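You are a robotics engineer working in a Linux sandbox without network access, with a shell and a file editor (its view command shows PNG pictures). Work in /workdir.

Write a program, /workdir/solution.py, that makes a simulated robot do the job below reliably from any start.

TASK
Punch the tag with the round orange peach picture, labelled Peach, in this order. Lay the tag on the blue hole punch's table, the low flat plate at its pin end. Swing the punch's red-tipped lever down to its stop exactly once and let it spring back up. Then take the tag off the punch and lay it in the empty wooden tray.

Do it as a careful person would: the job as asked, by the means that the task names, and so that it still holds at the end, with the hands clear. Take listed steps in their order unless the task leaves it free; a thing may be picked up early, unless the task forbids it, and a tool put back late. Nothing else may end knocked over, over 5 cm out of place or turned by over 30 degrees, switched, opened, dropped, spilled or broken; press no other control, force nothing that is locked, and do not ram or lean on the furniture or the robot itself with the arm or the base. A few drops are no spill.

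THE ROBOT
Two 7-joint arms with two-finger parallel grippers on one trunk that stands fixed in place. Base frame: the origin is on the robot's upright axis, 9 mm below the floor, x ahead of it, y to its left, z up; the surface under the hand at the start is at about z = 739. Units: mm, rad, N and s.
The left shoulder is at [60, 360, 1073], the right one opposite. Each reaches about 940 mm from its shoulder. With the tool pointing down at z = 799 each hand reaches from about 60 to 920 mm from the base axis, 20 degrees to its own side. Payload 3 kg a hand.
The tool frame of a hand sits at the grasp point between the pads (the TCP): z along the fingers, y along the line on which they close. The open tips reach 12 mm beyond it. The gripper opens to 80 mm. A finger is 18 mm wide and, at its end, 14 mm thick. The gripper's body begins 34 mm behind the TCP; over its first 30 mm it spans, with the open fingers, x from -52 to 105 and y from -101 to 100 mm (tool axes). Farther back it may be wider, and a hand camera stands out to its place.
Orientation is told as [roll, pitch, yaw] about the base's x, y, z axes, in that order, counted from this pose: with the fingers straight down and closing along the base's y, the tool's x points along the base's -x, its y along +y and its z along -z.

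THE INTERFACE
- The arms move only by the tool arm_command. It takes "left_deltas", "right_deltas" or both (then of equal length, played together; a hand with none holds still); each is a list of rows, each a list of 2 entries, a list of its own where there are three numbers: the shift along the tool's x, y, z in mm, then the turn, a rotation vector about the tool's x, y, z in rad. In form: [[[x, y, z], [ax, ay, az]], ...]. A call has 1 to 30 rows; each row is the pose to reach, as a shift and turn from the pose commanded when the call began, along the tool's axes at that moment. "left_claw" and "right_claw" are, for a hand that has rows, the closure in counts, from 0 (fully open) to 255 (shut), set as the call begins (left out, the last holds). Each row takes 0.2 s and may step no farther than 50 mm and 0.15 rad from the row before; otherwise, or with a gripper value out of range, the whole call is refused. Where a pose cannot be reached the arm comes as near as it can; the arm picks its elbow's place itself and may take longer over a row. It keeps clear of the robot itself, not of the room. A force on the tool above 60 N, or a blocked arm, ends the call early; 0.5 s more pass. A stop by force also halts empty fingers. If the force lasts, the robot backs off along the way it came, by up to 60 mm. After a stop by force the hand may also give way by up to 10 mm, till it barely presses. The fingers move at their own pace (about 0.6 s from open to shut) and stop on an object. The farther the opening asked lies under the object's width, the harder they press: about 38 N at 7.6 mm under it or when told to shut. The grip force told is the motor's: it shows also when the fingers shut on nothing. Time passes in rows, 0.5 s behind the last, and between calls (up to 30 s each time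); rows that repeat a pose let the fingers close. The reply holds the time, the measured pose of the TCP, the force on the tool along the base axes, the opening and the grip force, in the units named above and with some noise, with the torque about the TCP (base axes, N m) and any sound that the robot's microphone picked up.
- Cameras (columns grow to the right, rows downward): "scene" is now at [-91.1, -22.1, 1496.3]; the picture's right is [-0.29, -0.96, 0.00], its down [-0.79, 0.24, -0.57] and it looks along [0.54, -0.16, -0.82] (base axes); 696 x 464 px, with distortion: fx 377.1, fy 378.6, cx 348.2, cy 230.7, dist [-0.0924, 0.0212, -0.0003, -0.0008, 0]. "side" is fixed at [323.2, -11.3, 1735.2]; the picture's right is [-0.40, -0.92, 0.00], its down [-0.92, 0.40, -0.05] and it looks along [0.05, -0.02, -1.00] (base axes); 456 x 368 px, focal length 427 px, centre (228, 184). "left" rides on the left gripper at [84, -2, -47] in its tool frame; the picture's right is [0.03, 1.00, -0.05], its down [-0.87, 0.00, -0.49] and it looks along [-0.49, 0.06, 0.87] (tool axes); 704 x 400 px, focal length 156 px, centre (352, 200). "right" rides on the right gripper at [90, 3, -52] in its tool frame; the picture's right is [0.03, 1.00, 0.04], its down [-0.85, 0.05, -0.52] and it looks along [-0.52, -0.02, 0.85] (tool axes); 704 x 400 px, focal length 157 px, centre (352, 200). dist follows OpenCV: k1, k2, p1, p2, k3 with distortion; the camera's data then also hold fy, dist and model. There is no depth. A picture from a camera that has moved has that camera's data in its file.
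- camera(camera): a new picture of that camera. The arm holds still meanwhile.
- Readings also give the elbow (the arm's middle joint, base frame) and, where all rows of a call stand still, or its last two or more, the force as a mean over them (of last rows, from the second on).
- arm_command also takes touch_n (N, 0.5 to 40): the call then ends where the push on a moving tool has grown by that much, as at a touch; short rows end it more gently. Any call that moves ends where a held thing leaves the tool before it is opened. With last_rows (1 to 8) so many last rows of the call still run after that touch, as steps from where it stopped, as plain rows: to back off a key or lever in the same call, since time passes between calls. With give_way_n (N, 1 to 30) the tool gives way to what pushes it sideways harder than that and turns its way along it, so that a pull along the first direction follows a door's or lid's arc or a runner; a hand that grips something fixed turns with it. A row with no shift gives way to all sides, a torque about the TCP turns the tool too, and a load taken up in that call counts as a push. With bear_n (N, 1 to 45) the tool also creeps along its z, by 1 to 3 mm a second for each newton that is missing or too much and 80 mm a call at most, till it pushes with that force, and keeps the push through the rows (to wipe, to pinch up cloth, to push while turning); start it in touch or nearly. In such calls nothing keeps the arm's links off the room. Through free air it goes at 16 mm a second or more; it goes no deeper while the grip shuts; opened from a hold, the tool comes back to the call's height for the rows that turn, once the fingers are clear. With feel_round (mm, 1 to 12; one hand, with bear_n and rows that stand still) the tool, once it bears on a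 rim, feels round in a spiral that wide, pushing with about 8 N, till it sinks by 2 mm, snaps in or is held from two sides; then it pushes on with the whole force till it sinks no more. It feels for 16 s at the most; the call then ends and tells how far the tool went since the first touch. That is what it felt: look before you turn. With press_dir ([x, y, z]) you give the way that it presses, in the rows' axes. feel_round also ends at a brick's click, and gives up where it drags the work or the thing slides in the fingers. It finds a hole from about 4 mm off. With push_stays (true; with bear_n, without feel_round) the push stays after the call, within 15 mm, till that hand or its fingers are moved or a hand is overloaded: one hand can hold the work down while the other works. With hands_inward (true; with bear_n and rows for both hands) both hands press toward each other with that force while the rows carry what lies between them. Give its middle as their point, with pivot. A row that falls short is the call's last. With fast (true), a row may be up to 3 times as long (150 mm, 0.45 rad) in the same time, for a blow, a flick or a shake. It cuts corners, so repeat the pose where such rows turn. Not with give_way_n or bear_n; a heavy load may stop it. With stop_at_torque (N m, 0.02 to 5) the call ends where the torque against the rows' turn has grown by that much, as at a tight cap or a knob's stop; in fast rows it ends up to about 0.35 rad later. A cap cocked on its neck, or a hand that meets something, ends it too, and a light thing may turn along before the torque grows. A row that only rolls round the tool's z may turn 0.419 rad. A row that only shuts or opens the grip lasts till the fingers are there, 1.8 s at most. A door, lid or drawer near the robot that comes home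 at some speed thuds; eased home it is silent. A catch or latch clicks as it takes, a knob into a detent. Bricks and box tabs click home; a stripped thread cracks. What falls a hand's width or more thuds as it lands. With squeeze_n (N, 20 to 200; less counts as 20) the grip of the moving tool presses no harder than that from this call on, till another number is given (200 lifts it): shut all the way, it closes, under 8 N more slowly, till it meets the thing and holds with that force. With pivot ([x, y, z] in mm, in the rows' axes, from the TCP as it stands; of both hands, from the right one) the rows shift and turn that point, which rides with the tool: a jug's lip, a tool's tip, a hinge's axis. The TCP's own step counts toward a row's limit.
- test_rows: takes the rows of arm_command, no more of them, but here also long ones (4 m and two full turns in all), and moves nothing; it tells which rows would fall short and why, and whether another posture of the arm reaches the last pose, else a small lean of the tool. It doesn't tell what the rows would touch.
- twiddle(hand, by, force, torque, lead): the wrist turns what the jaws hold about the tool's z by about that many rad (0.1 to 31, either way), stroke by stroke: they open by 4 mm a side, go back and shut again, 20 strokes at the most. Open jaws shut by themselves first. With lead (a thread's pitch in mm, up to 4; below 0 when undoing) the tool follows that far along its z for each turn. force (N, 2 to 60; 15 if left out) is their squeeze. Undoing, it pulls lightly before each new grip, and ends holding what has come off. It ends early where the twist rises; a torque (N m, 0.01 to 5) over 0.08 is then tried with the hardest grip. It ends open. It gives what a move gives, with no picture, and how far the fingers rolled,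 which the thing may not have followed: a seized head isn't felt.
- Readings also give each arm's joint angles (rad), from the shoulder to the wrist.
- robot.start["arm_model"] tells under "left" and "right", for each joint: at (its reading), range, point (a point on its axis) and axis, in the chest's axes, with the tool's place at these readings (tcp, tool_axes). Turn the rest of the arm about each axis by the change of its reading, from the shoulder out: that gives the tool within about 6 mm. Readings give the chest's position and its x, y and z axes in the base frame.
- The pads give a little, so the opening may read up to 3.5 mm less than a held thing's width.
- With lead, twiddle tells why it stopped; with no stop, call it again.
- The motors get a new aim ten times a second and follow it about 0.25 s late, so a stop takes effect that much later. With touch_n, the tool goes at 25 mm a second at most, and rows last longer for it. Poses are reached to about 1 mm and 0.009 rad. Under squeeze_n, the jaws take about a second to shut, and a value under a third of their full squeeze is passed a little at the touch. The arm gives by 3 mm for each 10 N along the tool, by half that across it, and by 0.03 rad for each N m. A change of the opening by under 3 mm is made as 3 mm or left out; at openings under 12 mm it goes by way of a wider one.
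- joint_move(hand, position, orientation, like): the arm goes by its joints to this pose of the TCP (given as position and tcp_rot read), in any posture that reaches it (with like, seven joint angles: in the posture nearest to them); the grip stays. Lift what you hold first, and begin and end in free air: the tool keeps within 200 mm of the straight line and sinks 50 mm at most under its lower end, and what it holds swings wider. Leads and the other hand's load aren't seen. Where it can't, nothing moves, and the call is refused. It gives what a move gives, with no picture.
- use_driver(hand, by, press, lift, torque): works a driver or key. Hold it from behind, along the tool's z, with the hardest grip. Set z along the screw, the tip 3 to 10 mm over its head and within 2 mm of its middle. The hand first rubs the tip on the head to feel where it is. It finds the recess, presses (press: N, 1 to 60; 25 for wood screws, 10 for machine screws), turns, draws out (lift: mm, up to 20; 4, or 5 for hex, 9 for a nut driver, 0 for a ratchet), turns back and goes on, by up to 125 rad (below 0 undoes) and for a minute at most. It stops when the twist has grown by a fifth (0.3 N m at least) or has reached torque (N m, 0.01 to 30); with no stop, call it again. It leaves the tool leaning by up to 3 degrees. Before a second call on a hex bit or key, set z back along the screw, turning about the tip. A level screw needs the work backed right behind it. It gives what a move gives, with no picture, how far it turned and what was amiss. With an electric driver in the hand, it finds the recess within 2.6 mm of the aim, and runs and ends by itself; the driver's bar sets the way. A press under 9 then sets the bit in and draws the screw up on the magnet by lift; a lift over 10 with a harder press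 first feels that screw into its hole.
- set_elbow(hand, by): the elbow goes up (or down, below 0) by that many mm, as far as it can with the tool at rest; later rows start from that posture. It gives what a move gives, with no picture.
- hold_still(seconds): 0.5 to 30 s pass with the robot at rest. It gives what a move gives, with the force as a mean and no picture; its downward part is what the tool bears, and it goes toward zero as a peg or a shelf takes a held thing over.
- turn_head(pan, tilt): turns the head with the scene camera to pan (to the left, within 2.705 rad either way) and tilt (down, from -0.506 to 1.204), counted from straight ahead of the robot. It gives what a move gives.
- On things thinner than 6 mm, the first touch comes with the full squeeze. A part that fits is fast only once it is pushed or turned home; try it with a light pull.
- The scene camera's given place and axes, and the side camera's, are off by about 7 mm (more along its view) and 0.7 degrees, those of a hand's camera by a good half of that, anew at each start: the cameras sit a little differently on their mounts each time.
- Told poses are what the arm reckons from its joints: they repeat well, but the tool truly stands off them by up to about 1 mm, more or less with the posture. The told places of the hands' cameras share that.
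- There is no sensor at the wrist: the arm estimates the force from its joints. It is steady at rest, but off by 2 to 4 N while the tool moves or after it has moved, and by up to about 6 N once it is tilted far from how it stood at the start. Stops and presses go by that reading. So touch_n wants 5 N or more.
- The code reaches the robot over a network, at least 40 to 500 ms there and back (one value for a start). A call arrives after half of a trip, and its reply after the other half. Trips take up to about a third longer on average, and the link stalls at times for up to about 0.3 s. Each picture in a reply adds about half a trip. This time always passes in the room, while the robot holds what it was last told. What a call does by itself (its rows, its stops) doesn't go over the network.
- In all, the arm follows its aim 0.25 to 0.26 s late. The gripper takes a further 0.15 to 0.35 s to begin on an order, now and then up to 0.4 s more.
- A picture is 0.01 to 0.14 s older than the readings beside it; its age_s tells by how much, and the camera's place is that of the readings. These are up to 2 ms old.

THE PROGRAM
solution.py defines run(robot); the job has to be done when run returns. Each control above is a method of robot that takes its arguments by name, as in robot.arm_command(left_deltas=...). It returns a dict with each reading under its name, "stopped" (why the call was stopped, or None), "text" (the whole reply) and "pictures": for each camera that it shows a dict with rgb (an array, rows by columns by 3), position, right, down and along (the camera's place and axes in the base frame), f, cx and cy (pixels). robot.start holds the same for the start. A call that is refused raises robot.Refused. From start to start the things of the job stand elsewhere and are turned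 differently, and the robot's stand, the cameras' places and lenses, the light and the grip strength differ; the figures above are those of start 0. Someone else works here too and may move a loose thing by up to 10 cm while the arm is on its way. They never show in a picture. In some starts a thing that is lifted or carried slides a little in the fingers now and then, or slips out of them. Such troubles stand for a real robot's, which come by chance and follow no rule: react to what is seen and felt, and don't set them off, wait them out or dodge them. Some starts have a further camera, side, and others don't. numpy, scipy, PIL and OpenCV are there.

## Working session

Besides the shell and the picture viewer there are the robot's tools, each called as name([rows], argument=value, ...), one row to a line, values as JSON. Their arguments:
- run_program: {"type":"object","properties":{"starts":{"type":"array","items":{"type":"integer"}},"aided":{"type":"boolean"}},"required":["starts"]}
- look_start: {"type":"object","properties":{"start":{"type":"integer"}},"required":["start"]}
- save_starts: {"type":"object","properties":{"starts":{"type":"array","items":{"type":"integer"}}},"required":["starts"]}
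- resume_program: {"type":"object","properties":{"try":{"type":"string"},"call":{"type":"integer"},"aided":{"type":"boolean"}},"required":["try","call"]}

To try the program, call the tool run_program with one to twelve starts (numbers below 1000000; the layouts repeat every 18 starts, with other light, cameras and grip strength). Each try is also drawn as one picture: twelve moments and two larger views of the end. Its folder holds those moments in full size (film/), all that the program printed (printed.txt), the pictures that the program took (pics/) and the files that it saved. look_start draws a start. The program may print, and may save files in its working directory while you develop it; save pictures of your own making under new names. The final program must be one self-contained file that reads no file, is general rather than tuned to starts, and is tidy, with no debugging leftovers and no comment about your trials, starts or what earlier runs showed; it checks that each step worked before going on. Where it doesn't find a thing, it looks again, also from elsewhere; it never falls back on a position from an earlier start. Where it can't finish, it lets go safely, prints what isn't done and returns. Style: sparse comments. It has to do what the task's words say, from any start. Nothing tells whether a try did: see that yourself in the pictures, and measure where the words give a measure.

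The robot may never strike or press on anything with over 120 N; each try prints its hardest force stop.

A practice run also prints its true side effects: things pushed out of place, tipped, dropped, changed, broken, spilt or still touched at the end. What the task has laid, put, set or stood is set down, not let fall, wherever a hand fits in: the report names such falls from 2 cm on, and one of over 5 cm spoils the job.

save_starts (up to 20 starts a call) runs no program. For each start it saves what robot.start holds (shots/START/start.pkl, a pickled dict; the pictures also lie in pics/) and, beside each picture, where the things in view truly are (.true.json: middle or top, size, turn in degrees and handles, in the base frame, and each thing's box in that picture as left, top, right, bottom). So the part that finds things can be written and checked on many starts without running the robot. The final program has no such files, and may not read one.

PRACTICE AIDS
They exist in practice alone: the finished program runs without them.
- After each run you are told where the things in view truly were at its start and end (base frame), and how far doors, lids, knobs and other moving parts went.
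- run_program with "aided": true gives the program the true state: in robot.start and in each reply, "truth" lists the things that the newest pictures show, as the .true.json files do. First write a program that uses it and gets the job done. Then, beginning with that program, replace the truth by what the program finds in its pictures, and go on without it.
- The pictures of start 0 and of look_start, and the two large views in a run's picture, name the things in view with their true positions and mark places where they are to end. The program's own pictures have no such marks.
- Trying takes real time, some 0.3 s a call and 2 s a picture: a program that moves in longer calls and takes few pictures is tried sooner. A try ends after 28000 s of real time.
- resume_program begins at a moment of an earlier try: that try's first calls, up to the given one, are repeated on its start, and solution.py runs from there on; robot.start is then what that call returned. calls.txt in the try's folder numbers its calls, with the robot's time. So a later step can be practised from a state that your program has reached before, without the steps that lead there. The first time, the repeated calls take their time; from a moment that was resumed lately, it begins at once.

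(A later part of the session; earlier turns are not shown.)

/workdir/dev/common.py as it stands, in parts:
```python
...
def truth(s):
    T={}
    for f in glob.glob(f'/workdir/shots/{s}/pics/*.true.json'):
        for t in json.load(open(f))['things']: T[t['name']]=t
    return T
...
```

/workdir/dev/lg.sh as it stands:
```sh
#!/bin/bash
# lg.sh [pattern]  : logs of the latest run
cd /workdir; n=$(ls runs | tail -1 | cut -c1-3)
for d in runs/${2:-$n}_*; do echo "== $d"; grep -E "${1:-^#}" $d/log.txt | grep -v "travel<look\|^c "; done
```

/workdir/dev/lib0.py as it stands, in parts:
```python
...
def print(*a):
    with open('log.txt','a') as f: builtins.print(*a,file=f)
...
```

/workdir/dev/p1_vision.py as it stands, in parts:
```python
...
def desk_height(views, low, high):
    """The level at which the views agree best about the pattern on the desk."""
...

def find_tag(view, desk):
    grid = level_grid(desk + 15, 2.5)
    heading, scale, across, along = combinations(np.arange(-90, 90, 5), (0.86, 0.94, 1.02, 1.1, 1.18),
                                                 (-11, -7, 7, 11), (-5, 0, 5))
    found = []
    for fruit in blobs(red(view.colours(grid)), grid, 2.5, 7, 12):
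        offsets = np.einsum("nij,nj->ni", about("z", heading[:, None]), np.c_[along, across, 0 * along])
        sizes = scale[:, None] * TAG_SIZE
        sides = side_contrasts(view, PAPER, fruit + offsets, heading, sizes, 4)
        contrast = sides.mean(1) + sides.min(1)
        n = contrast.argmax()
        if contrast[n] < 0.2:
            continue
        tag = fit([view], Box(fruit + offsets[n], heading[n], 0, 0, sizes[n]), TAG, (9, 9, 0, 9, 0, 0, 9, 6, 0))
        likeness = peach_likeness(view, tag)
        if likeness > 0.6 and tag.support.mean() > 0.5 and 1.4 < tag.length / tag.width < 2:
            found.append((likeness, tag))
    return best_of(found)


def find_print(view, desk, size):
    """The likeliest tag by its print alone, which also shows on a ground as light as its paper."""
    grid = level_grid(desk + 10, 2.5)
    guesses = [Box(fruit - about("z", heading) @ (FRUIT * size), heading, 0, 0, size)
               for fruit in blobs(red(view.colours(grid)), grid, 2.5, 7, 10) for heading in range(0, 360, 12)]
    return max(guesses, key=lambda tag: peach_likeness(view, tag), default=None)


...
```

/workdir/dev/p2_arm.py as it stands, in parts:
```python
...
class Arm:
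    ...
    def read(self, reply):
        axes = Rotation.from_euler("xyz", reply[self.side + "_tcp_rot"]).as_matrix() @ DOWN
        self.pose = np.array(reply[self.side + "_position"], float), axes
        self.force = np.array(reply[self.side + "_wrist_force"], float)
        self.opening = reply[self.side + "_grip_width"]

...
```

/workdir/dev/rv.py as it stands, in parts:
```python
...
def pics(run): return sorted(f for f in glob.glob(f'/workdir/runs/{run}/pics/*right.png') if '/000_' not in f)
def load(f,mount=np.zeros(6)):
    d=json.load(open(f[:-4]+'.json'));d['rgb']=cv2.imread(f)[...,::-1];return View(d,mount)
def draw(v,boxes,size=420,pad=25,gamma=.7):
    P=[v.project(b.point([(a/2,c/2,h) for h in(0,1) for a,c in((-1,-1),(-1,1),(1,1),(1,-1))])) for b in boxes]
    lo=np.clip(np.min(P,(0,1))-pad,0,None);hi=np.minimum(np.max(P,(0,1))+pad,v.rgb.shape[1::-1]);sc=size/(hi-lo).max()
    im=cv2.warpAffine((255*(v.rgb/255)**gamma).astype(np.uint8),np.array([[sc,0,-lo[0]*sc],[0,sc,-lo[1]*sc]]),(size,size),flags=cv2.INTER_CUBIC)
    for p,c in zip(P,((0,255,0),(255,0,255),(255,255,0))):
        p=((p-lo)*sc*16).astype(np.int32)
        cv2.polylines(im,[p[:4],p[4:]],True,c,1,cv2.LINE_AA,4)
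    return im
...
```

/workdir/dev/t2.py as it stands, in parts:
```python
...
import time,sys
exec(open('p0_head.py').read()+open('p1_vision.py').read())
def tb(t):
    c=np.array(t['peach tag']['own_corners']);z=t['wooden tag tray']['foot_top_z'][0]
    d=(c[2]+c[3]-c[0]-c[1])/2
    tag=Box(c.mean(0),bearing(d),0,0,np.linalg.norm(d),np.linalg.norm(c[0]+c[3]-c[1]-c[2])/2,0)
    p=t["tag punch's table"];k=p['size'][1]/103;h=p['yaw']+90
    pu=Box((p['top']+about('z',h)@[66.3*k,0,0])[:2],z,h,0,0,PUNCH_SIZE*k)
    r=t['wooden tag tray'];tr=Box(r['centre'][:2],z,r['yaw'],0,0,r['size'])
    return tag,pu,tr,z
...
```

run_program(starts=[108,112,115,116,117,118])

```text
start 108: the program ran to its end; ended at 230 s after 157 calls; force stops 0; side effects: none; picture: runs/020_start108/film.png
truly, at the start (base frame, mm): peach tag middle [574.0, 231.0, 760.0], its own corners [[524.0, 262.0, 760.0], [522.0, 202.0, 760.0], [624.0, 199.0, 760.0], [626.0, 259.0, 760.0]], 100% lying open; tag punch's table top [523.0, 70.0, 751.0], turned -96.0 degrees; tag punch lever middle [611.0, 61.0, 804.0], turned to -0.0 degrees (shut 0.0, open 21.0); wooden tag tray middle [462.0, -288.0, 748.0], turned -5.0 degrees; thread take-up link middle [678.0, -396.0, 997.0], slid to 0.0 (shut -2.0, open 35.0); thread tension dial middle [673.0, -453.0, 971.0], turned to 90.0 degrees (shut 0.0, open 180.0); needle bar middle [713.0, -404.0, 877.0], slid to 0.0 (shut -1.0, open 21.0); presser foot middle [726.0, -405.0, 852.0], slid to 6.0 (shut 0.0, open 9.0); bobbin cover middle [655.0, -398.0, 815.0], slid to 0.0 (shut 0.0, open 35.0); presser foot lever middle [822.0, -403.0, 905.0], turned to 70.0 degrees (shut 0.0, open 70.0); stitch width dial middle [657.0, -534.0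, 941.0], turned to 96.0 degrees (shut 0.0, open 120.0); brown thread bobbin middle [673.0, -400.0, 806.0], turned -96.0 degrees; feed dog middle [712.0, -404.0, 814.0], slid to -0.0 (shut -1.0, open 3.0); accessory drawer middle [710.0, -339.0, 778.0], slid to 0.0 (shut 0.0, open 55.0); stitch length dial middle [642.0, -574.0, 941.0], turned to 60.0 degrees (shut 0.0, open 90.0); brown thread spool middle [739.0, -584.0, 1036.0], turned -96.0 degrees
truly, at the end (base frame, mm): peach tag middle [466.0, -286.0, 743.0], its own corners [[418.0, -251.0, 743.0], [413.0, -311.0, 743.0], [515.0, -320.0, 743.0], [520.0, -260.0, 743.0]], 100% lying open; tag punch's table top [524.0, 70.0, 751.0], turned -96.0 degrees; tag punch lever middle [613.0, 61.0, 804.0], turned to -0.0 degrees (shut 0.0, open 21.0); wooden tag tray middle [462.0, -288.0, 748.0], turned -5.0 degrees; tag punch middle [591.0, 63.0, 766.0], turned -96.0 degrees; plum tag middle [693.0, -87.0, 739.0], its own corners [[647.0, -49.0, 739.0], [638.0, -109.0, 739.0], [739.0, -124.0, 739.0], [748.0, -65.0, 739.0]], 100% lying open; lemon tag middle [698.0, -7.0, 739.0], its own corners [[646.0, 22.0, 739.0], [648.0, -38.0, 739.0], [750.0, -35.0, 739.0], [748.0, 25.0, 739.0]], 100% lying open; apple tag middle [709.0, 73.0, 739.0], its own corners [[662.0, 109.0, 739.0], [655.0, 49.0, 739.0], [757.0, 37.0, 739.0], [764.0, 97.0, 739.0]], 100% lying open; cream ribbon reel middle [579.0, 231.0, 749.0], turned -96.0 degrees; bobbin cover middle [655.0, -398.0, 815.0], slid to 0.0 (shut 0.0, open 35.0); accessory drawer middle [710.0, -339.0, 778.0], slid to 0.0 (shut 0.0, open 55.0)
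truly, parts that move: tag punch lever turns from 0 (shut) to 21 (open) degrees: -0 at the start, -0 to 21 on the way, -0 at the end; thread take-up link slides from -2 (shut) to 35 (open) mm: 0 at the start, 0 to 0 on the way, 0 at the end; thread tension dial turns from 0 (shut) to 180 (open) degrees: 90 at the start, 90 to 90 on the way, 90 at the end; needle bar slides from -1 (shut) to 21 (open) mm: 0 at the start, 0 to 0 on the way, 0 at the end; presser foot slides from 0 (shut) to 9 (open) mm: 6 at the start, 6 to 6 on the way, 6 at the end; bobbin cover slides from 0 (shut) to 35 (open) mm: 0 at the start, 0 to 0 on the way, 0 at the end; presser foot lever turns from 0 (shut) to 70 (open) degrees: 70 at the start, 70 to 70 on the way, 70 at the end; stitch width dial turns from 0 (shut) to 120 (open) degrees: 96 at the start, 96 to 96 on the way, 96 at the end

start 112: the program ran to its end; ended at 230 s after 187 calls; force stops 0; side effects: none; picture: runs/020_start112/film.png
truly, at the start (base frame, mm): peach tag middle [519.0, 274.0, 798.0], its own corners [[465.0, 306.0, 798.0], [466.0, 242.0, 798.0], [573.0, 243.0, 798.0], [573.0, 306.0, 798.0]], 100% lying open; tag punch's table top [471.0, 102.0, 791.0], turned -94.0 degrees; tag punch lever middle [565.0, 96.0, 846.0], turned to -0.0 degrees (shut 0.0, open 21.0); wooden tag tray middle [417.0, -208.0, 788.0], turned -113.0 degrees; thread take-up link middle [653.0, -383.0, 1051.0], slid to 0.0 (shut -2.0, open 37.0); thread tension dial middle [650.0, -442.0, 1023.0], turned to 90.0 degrees (shut 0.0, open 180.0); cream ribbon reel middle [519.0, 274.0, 788.0], turned -94.0 degrees; presser foot lever middle [804.0, -384.0, 954.0], turned to 70.0 degrees (shut 0.0,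 open 70.0); presser foot middle [703.0, -390.0, 897.0], slid to 6.4 (shut 0.0, open 9.0); muslin strip middle [673.0, 232.0, 779.0], its own corners [[616.0, 269.0, 779.0], [609.0, 219.0, 779.0], [730.0, 195.0, 779.0], [738.0, 246.0, 779.0]], 100% lying open; accessory drawer middle [684.0, -321.0, 820.0], slid to 0.0 (shut 0.0, open 58.0); plum tag middle [657.0, -56.0, 779.0], its own corners [[607.0, -18.0, 779.0], [599.0, -81.0, 779.0], [706.0, -94.0, 779.0], [714.0, -30.0, 779.0]], 100% lying open; bobbin cover middle [628.0, -385.0, 859.0], slid to 0.0 (shut 0.0, open 37.0); feed dog middle [688.0, -389.0, 858.0], slid to -0.0 (shut -1.0, open 3.0); tag punch middle [541.0, 98.0, 807.0], turned -94.0 degrees; brown thread bobbin middle [648.0, -387.0, 849.0], turned -94.0 degrees
truly, at the end (base frame, mm): peach tag middle [422.0, -202.0, 783.0], its own corners [[372.0, -239.0, 785.0], [430.0, -264.0, 785.0], [473.0, -165.0, 783.0], [414.0, -140.0, 783.0]], 100% lying open; tag punch's table top [472.0, 103.0, 791.0], turned -94.0 degrees; tag punch lever middle [566.0, 97.0, 846.0], turned to -0.0 degrees (shut 0.0, open 21.0); wooden tag tray middle [417.0, -208.0, 788.0], turned -113.0 degrees; plum tag middle [657.0, -56.0, 779.0], its own corners [[607.0, -18.0, 779.0], [599.0, -81.0, 779.0], [706.0, -94.0, 779.0], [714.0, -30.0, 779.0]], 100% lying open; bobbin cover middle [628.0, -385.0, 859.0], slid to 0.0 (shut 0.0, open 37.0); tag punch middle [542.0, 98.0, 807.0], turned -94.0 degrees; brown thread bobbin middle [648.0, -387.0, 849.0], turned -94.0 degrees; accessory drawer middle [684.0, -321.0, 820.0], slid to 0.0 (shut 0.0, open 58.0); rotary hook middle [648.0, -387.0, 838.0], turned to -0.0 degrees (shut 0.0, open 360.0); lemon tag middle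 [659.0, 30.0, 779.0], its own corners [[603.0, 58.0, 779.0], [608.0, -6.0, 779.0], [715.0, 3.0, 779.0], [710.0, 66.0, 779.0]], 100% lying open; feed dog middle [688.0, -389.0, 858.0], slid to -0.0 (shut -1.0, open 3.0); presser foot middle [703.0, -390.0, 897.0], slid to 6.4 (shut 0.0, open 9.0); apple tag middle [667.0, 114.0, 779.0], its own corners [[616.0, 150.0, 779.0], [611.0, 86.0, 779.0], [719.0, 79.0, 779.0], [723.0, 142.0, 779.0]], 100% lying open
truly, parts that move: tag punch lever turns from 0 (shut) to 21 (open) degrees: -0 at the start, -0 to 21 on the way, -0 at the end; thread take-up link slides from -2 (shut) to 37 (open) mm: 0 at the start, 0 to 0 on the way, 0 at the end; thread tension dial turns from 0 (shut) to 180 (open) degrees: 90 at the start, 90 to 90 on the way, 90 at the end; presser foot lever turns from 0 (shut) to 70 (open) degrees: 70 at the start, 70 to 70 on the way, 70 at the end; presser foot slides from 0 (shut) to 9 (open) mm: 6.4 at the start, 6.4 to 6.4 on the way, 6.4 at the end; accessory drawer slides from 0 (shut) to 58 (open) mm: 0 at the start, 0 to 0 on the way, 0 at the end; bobbin cover slides from 0 (shut) to 37 (open) mm: 0 at the start, 0 to 0 on the way, 0 at the end; feed dog slides from -1 (shut) to 3 (open) mm: -0 at the start, -0 to -0 on the way, -0 at the end

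start 115: the program ran to its end; ended at 229 s after 154 calls; force stops 0; side effects: none; picture: runs/020_start115/film.png
truly, at the start (base frame, mm): peach tag middle [492.0, 350.0, 791.0], its own corners [[434.0, 374.0, 791.0], [443.0, 311.0, 791.0], [550.0, 326.0, 791.0], [541.0, 389.0, 791.0]], 100% lying open; tag punch's table top [468.0, 173.0, 784.0], turned -86.0 degrees; tag punch lever middle [562.0, 180.0, 839.0], turned to -0.0 degrees (shut 0.0, open 21.0); wooden tag tray middle [471.0, -228.0, 781.0], turned 50.0 degrees; cream ribbon reel middle [492.0, 350.0, 781.0], turned -86.0 degrees; tag punch middle [538.0, 178.0, 799.0], turned -86.0 degrees; muslin strip middle [651.0, 329.0, 772.0], its own corners [[589.0, 358.0, 772.0], [589.0, 307.0, 772.0], [712.0, 301.0, 772.0], [713.0, 352.0, 772.0]], 100% lying open; plum tag middle [673.0, 42.0, 772.0], its own corners [[619.0, 73.0, 772.0], [620.0, 9.0, 772.0], [728.0, 11.0, 772.0], [727.0, 75.0, 772.0]], 100% lying open; apple tag middle [661.0, 212.0, 772.0], its own corners [[606.0, 242.0, 772.0], [608.0, 178.0, 772.0], [716.0, 182.0, 772.0], [714.0, 246.0, 772.0]], 100% lying open; bobbin cover middle [690.0, -289.0, 852.0], slid to 0.0 (shut 0.0, open 37.0); lemon tag middle [663.0, 127.0, 772.0], its own corners [[604.0, 148.0, 772.0], [616.0, 86.0, 772.0], [722.0, 105.0, 772.0], [711.0, 167.0, 772.0]], 100% lying open; thread tension dial middle [719.0, -342.0, 1016.0], turned to 90.0 degrees (shut 0.0, open 180.0); journal page middle [658.0, 486.0, 772.0], its own corners [[576.0, 530.0, 772.0], [589.0, 423.0, 772.0], [740.0, 442.0, 772.0], [727.0, 549.0, 772.0]], 100% lying open; brown thread bobbin middle [709.0, -287.0, 842.0], turned -86.0 degrees
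truly, at the end (base frame, mm): peach tag middle [473.0, -227.0, 776.0], its own corners [[414.0, -248.0, 776.0], [463.0, -289.0, 776.0], [532.0, -206.0, 776.0], [483.0, -165.0, 776.0]], 100% lying open; tag punch's table top [468.0, 173.0, 784.0], turned -86.0 degrees; tag punch lever middle [562.0, 180.0, 839.0], turned to -0.0 degrees (shut 0.0, open 21.0); wooden tag tray middle [471.0, -228.0, 781.0], turned 50.0 degrees; tag punch middle [538.0, 178.0, 799.0], turned -86.0 degrees; plum tag middle [673.0, 42.0, 772.0], its own corners [[619.0, 73.0, 772.0], [620.0, 9.0, 772.0], [728.0, 11.0, 772.0], [727.0, 75.0, 772.0]], 100% lying open; bobbin cover middle [690.0, -289.0, 852.0], slid to 0.0 (shut 0.0, open 37.0); thread tension dial middle [719.0, -342.0, 1016.0], turned to 90.0 degrees (shut 0.0, open 180.0); brown thread bobbin middle [709.0, -287.0, 842.0], turned -86.0 degrees; needle bar middle [751.0, -284.0, 917.0], slid to 0.0 (shut -1.0, open 23.0); accessory drawer middle [737.0, -217.0, 813.0], slid to 0.0 (shut 0.0, open 58.0); lemon tag middle [663.0, 127.0, 772.0], its own corners [[604.0, 148.0, 772.0], [616.0, 86.0, 772.0], [722.0, 105.0, 772.0], [711.0, 167.0, 772.0]], 100% lying open; presser foot middle [765.0, -283.0, 890.0], slid to 6.4 (shut 0.0, open 9.0)
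truly, parts that move: tag punch lever turns from 0 (shut) to 21 (open) degrees: -0 at the start, -0 to 21 on the way, -0 at the end; bobbin cover slides from 0 (shut) to 37 (open) mm: 0 at the start, 0 to 0 on the way, 0 at the end; thread tension dial turns from 0 (shut) to 180 (open) degrees: 90 at the start, 90 to 90 on the way, 90 at the end; accessory drawer slides from 0 (shut) to 58 (open) mm: 0 at the start, 0 to 0 on the way, 0 at the end; presser foot slides from 0 (shut) to 9 (open) mm: 6.4 at the start, 6.4 to 6.4 on the way, 6.4 at the end; feed dog slides from -1 (shut) to 3 (open) mm: -0 at the start, -0 to -0 on the way, -0 at the end; punch pin slides from 0 (shut) to 6 (open) mm: -0 at the start, -0 to -0 on the way, -0 at the end; stitch width dial turns from 0 (shut) to 120 (open) degrees: 96 at the start, 96 to 96 on the way, 96 at the end

start 116: the program ran to its end; ended at 211 s after 151 calls; force stops 0; side effects: none; picture: runs/020_start116/film.png
truly, at the start (base frame, mm): peach tag middle [554.0, 269.0, 813.0], its own corners [[496.0, 296.0, 813.0], [502.0, 231.0, 813.0], [611.0, 241.0, 813.0], [605.0, 306.0, 813.0]], 100% lying open; tag punch's table top [520.0, 90.0, 806.0], turned -89.0 degrees; tag punch lever middle [616.0, 92.0, 862.0], turned to -0.0 degrees (shut 0.0, open 21.0); wooden tag tray middle [539.0, -232.0, 803.0], turned -32.0 degrees; cream ribbon reel middle [554.0, 269.0, 803.0], turned -89.0 degrees; thread tension dial middle [749.0, -448.0, 1042.0], turned to 90.0 degrees (shut 0.0, open 180.0); muslin strip middle [714.0, 239.0, 794.0], its own corners [[652.0, 272.0, 794.0], [649.0, 220.0, 793.0], [775.0, 207.0, 793.0], [778.0, 259.0, 794.0]], 100% lying open; tag punch middle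 [592.0, 91.0, 822.0], turned -89.0 degrees; journal page middle [729.0, 398.0, 793.0], its own corners [[648.0, 447.0, 793.0], [656.0, 338.0, 793.0], [810.0, 349.0, 793.0], [802.0, 459.0, 793.0]], 100% lying open; needle bar middle [784.0, -390.0, 942.0], slid to 0.0 (shut -1.0, open 23.0); bobbin cover middle [722.0, -392.0, 875.0], slid to 0.0 (shut 0.0, open 38.0); apple tag middle [718.0, 119.0, 793.0], its own corners [[664.0, 153.0, 793.0], [663.0, 88.0, 793.0], [773.0, 86.0, 793.0], [774.0, 151.0, 793.0]], 100% lying open; presser foot middle [799.0, -390.0, 914.0], slid to 6.5 (shut 0.0, open 9.0); accessory drawer middle [773.0, -321.0, 835.0], slid to 0.0 (shut 0.0, open 59.0); stitch width dial middle [742.0, -537.0, 1010.0], turned to 96.0 degrees (shut 0.0, open 120.0); plum tag middle [722.0, -54.0, 793.0], its own corners [[668.0, -20.0, 793.0], [666.0, -85.0, 793.0], [776.0, -88.0, 793.0], [778.0, -24.0, 793.0]], 100% lying open
truly, at the end (base frame, mm): peach tag middle [547.0, -233.0, 798.0], its own corners [[519.0, -176.0, 798.0], [483.0, -231.0, 798.0], [576.0, -291.0, 798.0], [611.0, -236.0, 798.0]], 100% lying open; tag punch's table top [520.0, 90.0, 806.0], turned -89.0 degrees; tag punch lever middle [616.0, 92.0, 862.0], turned to -0.0 degrees (shut 0.0, open 21.0); wooden tag tray middle [539.0, -232.0, 803.0], turned -32.0 degrees; tag punch middle [592.0, 92.0, 822.0], turned -89.0 degrees; plum tag middle [722.0, -54.0, 793.0], its own corners [[668.0, -20.0, 793.0], [666.0, -85.0, 793.0], [776.0, -88.0, 793.0], [778.0, -24.0, 793.0]], 100% lying open; lemon tag middle [716.0, 32.0, 793.0], its own corners [[657.0, 58.0, 793.0], [665.0, -7.0, 793.0], [775.0, 7.0, 793.0], [766.0, 72.0, 793.0]], 100% lying open; apple tag middle [718.0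, 119.0, 793.0], its own corners [[664.0, 153.0, 793.0], [663.0, 88.0, 793.0], [773.0, 86.0, 793.0], [774.0, 151.0, 793.0]], 100% lying open; cream ribbon reel middle [554.0, 269.0, 803.0], turned -89.0 degrees
truly, parts that move: tag punch lever turns from 0 (shut) to 21 (open) degrees: -0 at the start, -0 to 21 on the way, -0 at the end; thread tension dial turns from 0 (shut) to 180 (open) degrees: 90 at the start, 90 to 90 on the way, 90 at the end; needle bar slides from -1 (shut) to 23 (open) mm: 0 at the start, 0 to 0 on the way, 0 at the end; bobbin cover slides from 0 (shut) to 38 (open) mm: 0 at the start, 0 to 0 on the way, 0 at the end; presser foot slides from 0 (shut) to 9 (open) mm: 6.5 at the start, 6.5 to 6.5 on the way, 6.5 at the end; accessory drawer slides from 0 (shut) to 59 (open) mm: 0 at the start, 0 to 0 on the way, 0 at the end; stitch width dial turns from 0 (shut) to 120 (open) degrees: 96 at the start, 96 to 96 on the way, 96 at the end; punch pin slides from 0 (shut) to 6 (open) mm: -0 at the start, -0 to -0 on the way, -0 at the end

start 117: the program ran to its end; ended at 313 s after 263 calls; force stops 0; side effects: none; picture: runs/020_start117/film.png
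truly, at the start (base frame, mm): peach tag middle [537.0, 265.0, 837.0], its own corners [[481.0, 300.0, 837.0], [480.0, 233.0, 837.0], [593.0, 231.0, 837.0], [594.0, 298.0, 837.0]], 100% lying open; tag punch's table top [482.0, 86.0, 829.0], turned -95.0 degrees; tag punch lever middle [581.0, 77.0, 887.0], turned to -0.0 degrees (shut 0.0, open 21.0); wooden tag tray middle [421.0, -280.0, 825.0], turned 143.0 degrees; thread take-up link middle [661.0, -427.0, 1101.0], slid to 0.0 (shut -2.0, open 39.0); cream ribbon reel middle [537.0, 265.0, 826.0], turned -95.0 degrees; muslin strip middle [697.0, 217.0, 816.0], its own corners [[638.0, 257.0, 816.0], [629.0, 205.0, 816.0], [756.0, 177.0, 816.0], [765.0, 230.0, 816.0]], 100% lying open; thread tension dial middle [656.0, -489.0, 1072.0], turned to 90.0 degrees (shut 0.0, open 180.0); tag punch middle [556.0, 80.0, 845.0], turned -95.0 degrees; presser foot lever middle [820.0, -432.0, 999.0], turned to 70.0 degrees (shut 0.0, open 70.0); presser foot middle [714.0, -436.0, 940.0], slid to 6.7 (shut 0.0, open 10.0); journal page middle [731.0, 378.0, 816.0], its own corners [[653.0, 437.0, 816.0], [649.0, 324.0, 816.0], [808.0, 319.0, 816.0], [812.0, 432.0, 816.0]], 100% lying open; apple tag middle [688.0, 94.0, 816.0], its own corners [[636.0, 134.0, 816.0], [628.0, 68.0, 816.0], [741.0, 54.0, 816.0], [749.0, 120.0, 816.0]], 100% lying open; accessory drawer middle [696.0, -362.0, 859.0], slid to 0.0 (shut 0.0, open 60.0); plum tag middle [673.0, -84.0, 816.0], its own corners [[621.0, -43.0, 816.0], [612.0, -109.0, 816.0], [724.0, -125.0, 816.0], [734.0, -59.0, 816.0]], 100% lying open; bobbin cover middle [635.0, -429.0, 900.0], slid to 0.0 (shut 0.0, open 39.0)
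truly, at the end (base frame, mm): peach tag middle [537.0, 265.0, 837.0], its own corners [[481.0, 300.0, 837.0], [480.0, 233.0, 837.0], [593.0, 231.0, 837.0], [594.0, 298.0, 837.0]], 100% lying open; tag punch's table top [482.0, 86.0, 829.0], turned -95.0 degrees; tag punch lever middle [581.0, 77.0, 887.0], turned to -0.0 degrees (shut 0.0, open 21.0); wooden tag tray middle [421.0, -280.0, 825.0], turned 143.0 degrees; tag punch middle [556.0, 80.0, 845.0], turned -95.0 degrees; plum tag middle [673.0, -84.0, 816.0], its own corners [[621.0, -43.0, 816.0], [612.0, -109.0, 816.0], [724.0, -125.0, 816.0], [734.0, -59.0, 816.0]], 100% lying open; lemon tag middle [676.0, 5.0, 816.0], its own corners [[619.0, 38.0, 816.0], [620.0, -29.0, 816.0], [733.0, -27.0, 816.0], [732.0, 40.0, 816.0]], 100% lying open; apple tag middle [688.0, 94.0, 816.0], its own corners [[636.0, 134.0, 816.0], [628.0, 68.0, 816.0], [741.0, 54.0, 816.0], [749.0, 120.0, 816.0]], 100% lying open; cream ribbon reel middle [537.0, 265.0, 826.0], turned -95.0 degrees; bobbin cover middle [635.0, -429.0, 900.0], slid to 0.0 (shut 0.0, open 39.0); accessory drawer middle [696.0, -362.0, 859.0], slid to 0.0 (shut 0.0, open 60.0)
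truly, parts that move: tag punch lever turns from 0 (shut) to 21 (open) degrees: -0 at the start, -0 to -0 on the way, -0 at the end; thread take-up link slides from -2 (shut) to 39 (open) mm: 0 at the start, 0 to 0 on the way, 0 at the end; thread tension dial turns from 0 (shut) to 180 (open) degrees: 90 at the start, 90 to 90 on the way, 90 at the end; presser foot lever turns from 0 (shut) to 70 (open) degrees: 70 at the start, 70 to 70 on the way, 70 at the end; presser foot slides from 0 (shut) to 10 (open) mm: 6.7 at the start, 6.7 to 6.7 on the way, 6.7 at the end; accessory drawer slides from 0 (shut) to 60 (open) mm: 0 at the start, 0 to 0 on the way, 0 at the end; bobbin cover slides from 0 (shut) to 39 (open) mm: 0 at the start, 0 to 0 on the way, 0 at the end; feed dog slides from -1 (shut) to 3 (open) mm: -0 at the start, -0 to -0 on the way, -0 at the end
Not done: finding the things, laying the tag on the punch, punching it, laying it in the tray (the views of the peach tag don't agree).

start 118: the program ran to its end; ended at 333 s after 442 calls; force stops 0; side effects: none; picture: runs/020_start118/film.png
truly, at the start (base frame, mm): peach tag middle [481.0, 348.0, 732.0], its own corners [[426.0, 368.0, 732.0], [436.0, 309.0, 732.0], [536.0, 327.0, 732.0], [525.0, 386.0, 732.0]], 100% lying open; tag punch's table top [464.0, 181.0, 724.0], turned -84.0 degrees; tag punch lever middle [552.0, 191.0, 776.0], turned to -0.0 degrees (shut 0.0, open 21.0); wooden tag tray middle [515.0, -131.0, 722.0], turned 57.0 degrees; plum tag middle [661.0, 65.0, 713.0], its own corners [[609.0, 92.0, 713.0], [612.0, 33.0, 713.0], [713.0, 38.0, 713.0], [710.0, 98.0, 713.0]], 100% lying open; tag punch middle [530.0, 188.0, 739.0], turned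 -84.0 degrees; lemon tag middle [649.0, 144.0, 713.0], its own corners [[593.0, 163.0, 713.0], [605.0, 104.0, 713.0], [704.0, 126.0, 713.0], [692.0, 184.0, 713.0]], 100% lying open; thread tension dial middle [717.0, -293.0, 942.0], turned to 90.0 degrees (shut 0.0, open 180.0); bobbin cover middle [688.0, -244.0, 788.0], slid to 0.0 (shut 0.0, open 35.0); accessory drawer middle [730.0, -175.0, 751.0], slid to 0.0 (shut 0.0, open 54.0); presser foot middle [758.0, -236.0, 824.0], slid to 6.0 (shut 0.0, open 9.0); cream ribbon reel middle [481.0, 348.0, 722.0], turned 96.0 degrees; apple tag middle [644.0, 224.0, 713.0], its own corners [[591.0, 250.0, 713.0], [595.0, 191.0, 713.0], [696.0, 198.0, 713.0], [692.0, 258.0, 713.0]], 100% lying open; journal page middle [631.0, 480.0, 713.0], its own corners [[552.0, 519.0, 713.0], [569.0, 419.0, 713.0], [709.0, 442.0, 713.0], [693.0, 542.0, 713.0]], 100% lying open; brown backing card middle [784.0, 100.0, 713.0], its own corners [[727.0, 131.0, 713.0], [731.0, 63.0, 713.0], [841.0, 70.0, 713.0], [837.0, 137.0, 713.0]], 100% lying open; muslin strip middle [630.0, 333.0, 713.0], its own corners [[571.0, 358.0, 713.0], [572.0, 311.0, 713.0], [688.0, 309.0, 713.0], [687.0, 357.0, 713.0]], 100% lying open
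truly, at the end (base frame, mm): peach tag middle [513.0, -132.0, 717.0], its own corners [[557.0, -93.0, 717.0], [500.0, -75.0, 717.0], [469.0, -171.0, 717.0], [525.0, -189.0, 717.0]], 100% lying open; tag punch's table top [465.0, 182.0, 724.0], turned -84.0 degrees; tag punch lever middle [553.0, 191.0, 777.0], turned to -0.0 degrees (shut 0.0, open 21.0); wooden tag tray middle [515.0, -131.0, 722.0], turned 57.0 degrees; bobbin cover middle [688.0, -244.0, 788.0], slid to 0.0 (shut 0.0, open 35.0); thread tension dial middle [717.0, -293.0, 942.0], turned to 90.0 degrees (shut 0.0, open 180.0); tag punch middle [531.0, 189.0, 739.0], turned -84.0 degrees; plum tag middle [661.0, 65.0, 713.0], its own corners [[609.0, 92.0, 713.0], [612.0, 33.0, 713.0], [713.0, 38.0, 713.0], [710.0, 98.0, 713.0]], 100% lying open; accessory drawer middle [730.0, -175.0, 751.0], slid to 0.0 (shut 0.0, open 54.0); presser foot middle [758.0, -236.0, 824.0], slid to 6.0 (shut 0.0, open 9.0); lemon tag middle [649.0, 144.0, 713.0], its own corners [[593.0, 161.0, 713.0], [607.0, 103.0, 713.0], [705.0, 127.0, 713.0], [691.0, 185.0, 713.0]], 100% lying open; stitch width dial middle [719.0, -375.0, 912.0], turned to 96.0 degrees (shut 0.0, open 120.0); stitch length dial middle [712.0, -417.0, 912.0], turned to 60.0 degrees (shut 0.0, open 90.0)
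truly, parts that move: tag punch lever turns from 0 (shut) to 21 (open) degrees: -0 at the start, -0 to -0 on the way, -0 at the end; thread tension dial turns from 0 (shut) to 180 (open) degrees: 90 at the start, 90 to 90 on the way, 90 at the end; bobbin cover slides from 0 (shut) to 35 (open) mm: 0 at the start, 0 to 0 on the way, 0 at the end; accessory drawer slides from 0 (shut) to 54 (open) mm: 0 at the start, 0 to 0 on the way, 0 at the end; presser foot slides from 0 (shut) to 9 (open) mm: 6 at the start, 6 to 6 on the way, 6 at the end; presser foot lever turns from 0 (shut) to 70 (open) degrees: 70 at the start, 70 to 70 on the way, 70 at the end; stitch width dial turns from 0 (shut) to 120 (open) degrees: 96 at the start, 96 to 96 on the way, 96 at the end; reverse lever slides from 0 (shut) to 12 (open) mm: -0 at the start, -0 to -0 on the way, -0 at the end
Not done: laying it in the tray (a place is out of reach).
```

```bash
cd /workdir && dev/lg.sh '^#|Error' | grep -v 'touch True\| under\|survey\|measure\| tray \[1. 1. 1. 1.\|confirm' | cut -c1-110
```

```text
== runs/020_start108
# 23 calib 5 [ 0.    0.    0.    5.12 -2.67  1.56] 0.98
# 31 punch [0.69 1.   0.89 0.85]
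# 39 located [-0.47  0.8 ] [-35.02 170.48   3.31]
# 69 located [-0.54  0.75] [0.86 1.46 0.18]
# 91 lever 27.00 20.70 [-1.8 -1.7 19.2]
# 97 sprang [0.9 0.7 1.  0. ]
# 105 tray [1.   1.   1.   0.95] [162.4  119.76  18.  ]
# 113 located [-0.92  1.15] [0.91 1.56 0.24]
# 125 approach -5.40 180 45
# 154 located [ 0.11 -0.8 ] [ 25.48 357.08   1.09]
== runs/020_start112
# 23 calib 5 [ 0.   -0.    0.   -2.23  1.18 -3.15] 0.98
# 31 punch [0.64 1.   0.75 0.85]
# 39 located [0.08 0.29] [-38.87 179.52   3.36]
# 69 located [ 1.79 -0.82] [0.07 2.21 0.33]
# 91 lever 27.00 21.28 [-0.3 -2.1 18.3]
# 97 sprang [1. 1. 0. 1.]
# 113 located [ 1.47 -0.73] [-0.48  1.6   0.29]
# 125 approach 67.26 0 45
# 127 SETBACK the arm fell short
# 131 approach 67.26 0 45
# 171 tray [0.93 1.   1.   1.  ] [162.06 133.14  21.89]
# 185 located [ 0.82 -3.54] [ 66.85 253.57  68.55]
== runs/020_start115
# 23 calib 5 [ 0.    0.   -0.   -2.25  2.71  4.14] 1.00
# 31 punch [0.84 1.   0.76 1.  ]
# 39 located [-0.37  0.4 ] [-38.71 179.23   3.82]
# 69 located [-0.59  0.69] [-1.17  3.18  0.46]
# 91 lever 27.00 21.59 [-3.2 -3.3 18. ]
# 97 sprang [1. 1. 0. 1.]
# 113 located [-0.57  0.64] [-1.19  3.2   0.47]
# 125 approach 50.01 0 45
# 151 located [ 2.04 -3.  ] [ 41.72 359.54  45.82]
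== runs/020_start116
# 23 calib 5 [-0.01  0.    0.01 -0.85  0.47 -7.97] 0.98
# 31 punch [0.66 1.   0.85 0.8 ]
# 39 located [-0.28  1.11] [-38.16 182.61   3.5 ]
# 69 located [-0.53  1.15] [2.22 1.01 0.37]
# 90 lever 25.50 20.71 [-2.9 -3.1 18. ]
# 96 sprang [1.  1.  0.6 1. ]
# 112 located [-0.36  1.19] [2.25 1.24 0.44]
# 124 approach -32.45 180 45
# 148 located [ 3.61 -7.87] [ -9.13 353.14  34.23]
== runs/020_start117
# 23 calib 2 None 0
# 23 SETBACK the views of the peach tag don't agree
# 49 calib 2 None 0
# 49 SETBACK the views of the peach tag don't agree
# 75 calib 2 None 0
# 75 SETBACK the views of the peach tag don't agree
# 101 calib 2 None 0
# 101 SETBACK the views of the peach tag don't agree
# 127 calib 2 None 0
# 127 SETBACK the views of the peach tag don't agree
# 153 calib 2 None 0
# 153 SETBACK the views of the peach tag don't agree
# 179 calib 2 None 0
# 179 SETBACK the views of the peach tag don't agree
# 205 calib 2 None 0
# 205 SETBACK the views of the peach tag don't agree
# 231 calib 2 None 0
# 231 SETBACK the views of the peach tag don't agree
# 257 calib 2 None 0
# 257 SETBACK the views of the peach tag don't agree
== runs/020_start118
# 23 calib 5 [ 0.01  0.    0.   -2.37 -1.93  0.84] 1.00
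# 31 punch [0.67 1.   0.82 1.  ]
# 39 located [-0.27  1.16] [-35.49 168.48   3.31]
# 69 located [-0.41  1.44] [-0.81  2.78  0.57]
# 91 lever 27.00 21.15 [-3.1 -5.1 17. ]
# 97 sprang [1. 1. 1. 1.]
# 113 located [-0.74  1.48] [-0.18  2.67  0.66]
# 152 approach -107.90 195 45
# 188 SETBACK a place is out of reach
# 219 SETBACK a place is out of reach
# 250 SETBACK a place is out of reach
# 281 SETBACK a place is out of reach
# 312 SETBACK a place is out of reach
# 343 SETBACK a place is out of reach
# 374 SETBACK a place is out of reach
# 405 SETBACK a place is out of reach
# 436 SETBACK a place is out of reach
```

```bash
cd /workdir && awk '$2>=84 && $2<=91 || $2>=124 && $2<=130 || $2>=150 && $2<=175' runs/020_start118/log.txt | cut -c1-175; echo; awk '$2>=124 && $2<=134' runs/020_start112/log.txt | cut -c1-175; cd dev; python3 - <<'E'
from rv import *
tag,pu,tr,z=tb(truth(9))
ims=[draw(load(f),[tag],size=250,pad=50,gamma=1) for f in pics('020_start117')[:5]]
cv2.imwrite('../view/a.png',np.hstack(ims)[...,::-1])
E
grep travel ../runs/020_start117/log.txt | head -10 | cut -c1-90; head -3 ../runs/020_start117/log.txt
```

```text
m 84 swing_lever<punch_once [588. 194. 779.] q  w 0.0 F [-5. -6. 12.]  
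m 85 swing_lever<punch_once [589. 195. 778.] q  w 0.0 F [-3. -4. 13.]  
m 86 swing_lever<punch_once [589. 195. 776.] q  w 0.0 F [-3. -5. 15.]  
m 87 swing_lever<punch_once [590. 195. 775.] q  w 0.0 F [-2. -6. 16.]  
m 88 swing_lever<punch_once [589. 195. 765.] q  w 0.0 F [ 0. -0.  4.]   heard: thud
m 89 swing_lever<punch_once [589. 195. 765.] q  w 0.0 F [ 0. -1.  8.]  
m 90 swing_lever<punch_once [589. 195. 765.] q  w 0.0 F [-1. -3. 12.]  
m 91 swing_lever<punch_once [589. 195. 765.] q  w 0.0 F [-3. -5. 17.]  
# 91 lever 27.00 21.15 [-3.1 -5.1 17. ]
m 124 carry<draw_out [344. 166. 820.] q  w 1.4 F [-2. -4.  0.]  
s 125 short row 3, 4, 5, 6, 7, 8, 9 (row 3: joint 3, 5 at its end (1 is at the shoulder); short by 164.0 mm and 0.419 rad; another posture of the arm reaches the last pose)
s 126 short row 3, 4, 5, 6, 7, 8, 9 (row 3: joint 3, 5 at its end (1 is at the shoulder); short by 176.0 mm and 0.367 rad; another posture of the arm reaches the last pose)
s 127 short row 3, 4, 5, 6, 7, 8, 9 (row 3: joint 3, 5 at its end (1 is at the shoulder); short by 162.0 mm and 0.436 rad; another posture of the arm reaches the last pose)
s 128 short row 3, 4, 5, 6, 7, 8, 9 (row 3: joint 3, 5 at its end (1 is at the shoulder); short by 122.0 mm and 0.227 rad; another posture of the arm reaches the last pose)
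s 129 short row 3, 4, 5, 6, 7, 8, 9 (row 3: joint 3, 5 at its end (1 is at the shoulder); short by 130.0 mm and 0.209 rad; another posture of the arm reaches the last pose)
s 130 short row 3, 4, 5, 6, 7, 8, 9 (row 3: joint 3, 5 at its end (1 is at the shoulder); short by 115.0 mm and 0.227 rad; another posture of the arm reaches the last pose)
s 150 short row 3, 4, 5, 6, 7, 8, 9 (row 3: joint 3, 5 at its end (1 is at the shoulder); short by 160.0 mm and 0.349 rad; another posture of the arm reaches the last pose)
s 151 short row 7, 8 (row 7: joint 3, 6 at its end (1 is at the shoulder); short by 22.0 mm and 0.017 rad; another posture of the arm reaches the last pose)
# 152 approach -107.90 195 45
m 154 travel<lay_down [ 524. -110.  812.] q [-1.5 -1.4  1.9  1.7  0.7  1.5  0.5] w 1.4 F [ 1. -1.  0.]  
m 155 travel<lay_down [ 523. -110.  812.] q [-1.5 -1.4  1.9  1.7  0.7  1.5  0.4] w 1.4 F [ 1. -1.  0.]  
c 156 view<confirm right
# 156 confirm [0.   1.   0.05 1.  ] [ 0.47 -1.78  0.    0.07]
m 157 lay_down<lay_in_tray [530. -90. 755.] q  w 1.4 F [-1. -1.  0.]  
m 158 lay_down<lay_in_tray [530. -90. 755.] q  w 16.3 F [-1. -1.  0.]  
m 159 lay_down<lay_in_tray [530. -90. 755.] q  w 27.4 F [-1. -1.  0.]  
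m 160 lay_down<lay_in_tray [532. -82. 825.] q  w 27.4 F [-0. -0.  0.]  
s 161 short row 3, 4 (row 3: joint 7 at its end (1 is at the shoulder); short by 26.0 mm and 0.541 rad; another posture of the arm reaches the last pose)
s 162 short row 3, 4 (row 3: joint 7 at its end (1 is at the shoulder); short by 20.0 mm and 0.541 rad; another posture of the arm reaches the last pose)
s 163 short row 3, 4 (row 3: joint 7 at its end (1 is at the shoulder); short by 45.0 mm and 0.541 rad; another posture of the arm reaches the last pose)
s 164 short row 3, 4 (row 3: joint 2, 7 at its end (1 is at the shoulder); short by 25.0 mm and 0.628 rad; another posture of the arm reaches the last pose)
s 165 short row 3, 4 (row 3: joint 2, 7 at its end (1 is at the shoulder); short by 24.0 mm and 0.628 rad; another posture of the arm reaches the last pose)
s 166 short row 3, 4 (row 3: joint 7 at its end (1 is at the shoulder); short by 48.0 mm and 0.646 rad; another posture of the arm reaches the last pose)
m 168 travel<look [ 428. -176.  898.] q [-0.8 -0.4  1.6  2.7  1.9  0.2  2. ] w 0.0 F [-1. -3. -0.]  
m 169 travel<look [ 428. -176.  898.] q [-0.8 -0.4  1.6  2.7  1.9  0.2  2. ] w 0.0 F [-1. -3. -0.]  
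c 170 view<look right
s 171 short row 2, 3, 4 (row 2: joint 3, 7 at its end (1 is at the shoulder); short by 9.0 mm and 0.332 rad; another posture of the arm reaches the last pose)
s 172 short row 3, 4 (row 3: joint 3, 5 at its end (1 is at the shoulder); short by 33.0 mm and 0.663 rad; another posture of the arm reaches the last pose)
s 173 short row 2, 3, 4 (row 2: joint 3, 7 at its end (1 is at the shoulder); short by 57.0 mm and 0.524 rad; another posture of the arm reaches the last pose)
s 174 short row 2, 3, 4 (row 2: joint 7 at its end (1 is at the shoulder); short by 36.0 mm and 0.663 rad; another posture of the arm reaches the last pose)
s 175 short row 3, 4 (row 3: joint 3, 5 at its end (1 is at the shoulder); short by 89.0 mm and 0.82 rad; another posture of the arm reaches the last pose)

m 124 carry<draw_out [346. 107. 887.] q  w 1.5 F [ 1. -0. -0.]  
# 125 approach 67.26 0 45
m 127 travel<lay_down [380. -74. 885.] q [-1.3 -0.   2.   2.6 -2.9  0.3  1.4] w 1.5 F [1. 0. 2.]  
# 127 SETBACK the arm fell short
m 128 withdraw<persist [365. -84. 970.] q [-1.9  0.4  2.4  2.8 -2.2  0.2  0.5] w 1.5 F [ 0. -1.  1.]  
m 129 withdraw<persist [ 420.  -80. 1028.] q [-1.7  0.3  2.3  2.4 -0.3  1.   0.9] w 1.5 F [ 1.  1. -0.]  
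m 130 withdraw<persist [ 420.  -80. 1028.] q [ 0.5 -0.2  0.2  2.4  0.   0.9  0.6] w 1.5 F [0. 2. 0.]  
# 131 approach 67.26 0 45
m 133 travel<lay_down [ 409. -231.  884.] q [ 1.8 -0.8 -2.   2.5 -2.7 -0.2 -0.4] w 1.5 F [1. 0. 2.]  
m 134 travel<lay_down [ 409. -231.  884.] q [ 1.8 -0.8 -2.   2.5 -2.7 -0.2 -0.4] w 1.5 F [1. 1. 2.]  
m 5 travel<look [512. 210. 974.] q [ 0.6  0.5  0.3  1.8 -0.3  0.4  1.4] w 0.0 F [ 1.  0. -
m 6 travel<look [512. 210. 974.] q [ 0.6  0.5  0.3  1.8 -0.3  0.4  1.4] w 0.0 F [ 1.  1. -
m 9 travel<look [546. 195. 950.] q [ 0.   0.8  0.9  1.8 -0.4  0.3 -0.1] w 0.0 F [ 1.  1. -
m 10 travel<look [546. 195. 950.] q [ 0.   0.8  0.9  1.8 -0.4  0.3 -0.1] w 0.0 F [ 1.  1. 
m 13 travel<look [497. 232. 933.] q [ 0.2  0.8  0.9  1.7 -1.   0.6 -1.3] w 0.0 F [ 0.  1. 
m 14 travel<look [497. 232. 933.] q [ 0.2  0.8  0.9  1.7 -1.   0.6 -1.3] w 0.0 F [ 0.  1. 
m 17 travel<look [420. 203. 955.] q [ 0.5  0.4  0.5  2.  -1.7  0.4  1.1] w 0.0 F [ 1.  1. 
m 18 travel<look [420. 203. 955.] q [ 0.5  0.4  0.5  2.  -1.7  0.4  1.1] w 0.0 F [ 1.  1. 
m 21 travel<look [445. 293. 903.] q [ 0.8  0.8  0.5  1.5 -1.4  1.   0.3] w 0.0 F [ 0. -1. 
m 22 travel<look [446. 293. 904.] q [ 0.8  0.8  0.5  1.5 -1.4  1.   0.3] w 0.0 F [ 0. -1. 
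m 1 survey<persist [ 670. -175. 1167.] q  w 80.0 F [ 0.  0. -1.]  
m 2 survey<persist [ 419.  -80. 1167.] q  w 0.0 F [ 2.  1. -1.]  
c 3 view<overviews scene
```

View /workdir/view/a.png

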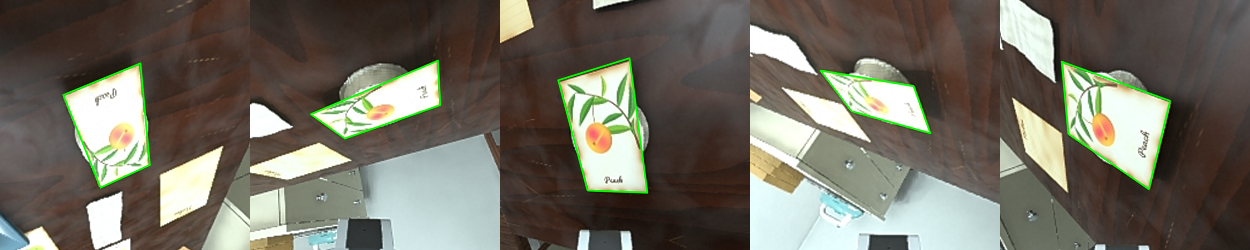

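```bash
cd /workdir/dev; cat >> rv.py <<'E'
def startviews(run): 
    d=glob.glob(f'/workdir/runs/{run}')[0]
    return [load(f'{d}/pics/000_{k}.png') for k in('scene','left','right')]
E
python3 - <<'E'
from rv import *
tag,pu,tr,z=tb(truth(9))
V=startviews('020_start117');zz=desk_height(V,z-150,z+150);print(z,zz)
src=open('p1_vision.py').read();src=src[src.index('def find_tag'):src.index('def find_print')]
src=src.replace("        if likeness >","        if np.linalg.norm((tag.centre-T.centre)[:2])<50: print(contrast[n].round(2),scale[n],round(likeness,2),tag.support,tag.size)\n        if likeness >")
T=tag;exec(src)
for f in pics('020_start117')[:5]: print(f[-14:]);find_tag(load(f),zz)
E
```

```text
816.0 806.0
/008_right.png
1.16 1.18 0.8 [1. 1. 1. 1.] [122.8   72.75   0.  ]
/013_right.png
0.43 1.18 0.81 [1. 1. 1. 1.] [129.74  76.68   0.  ]
/018_right.png
1.11 1.18 0.83 [1. 1. 1. 1.] [123.22  73.37   0.  ]
/023_right.png
0.29 0.86 0.28 [1.   0.88 0.12 0.44] [84.97 54.43  0.  ]
/027_right.png
0.39 1.1 0.52 [0.25 1.   0.5  1.  ] [113.85  76.09   0.  ]
```

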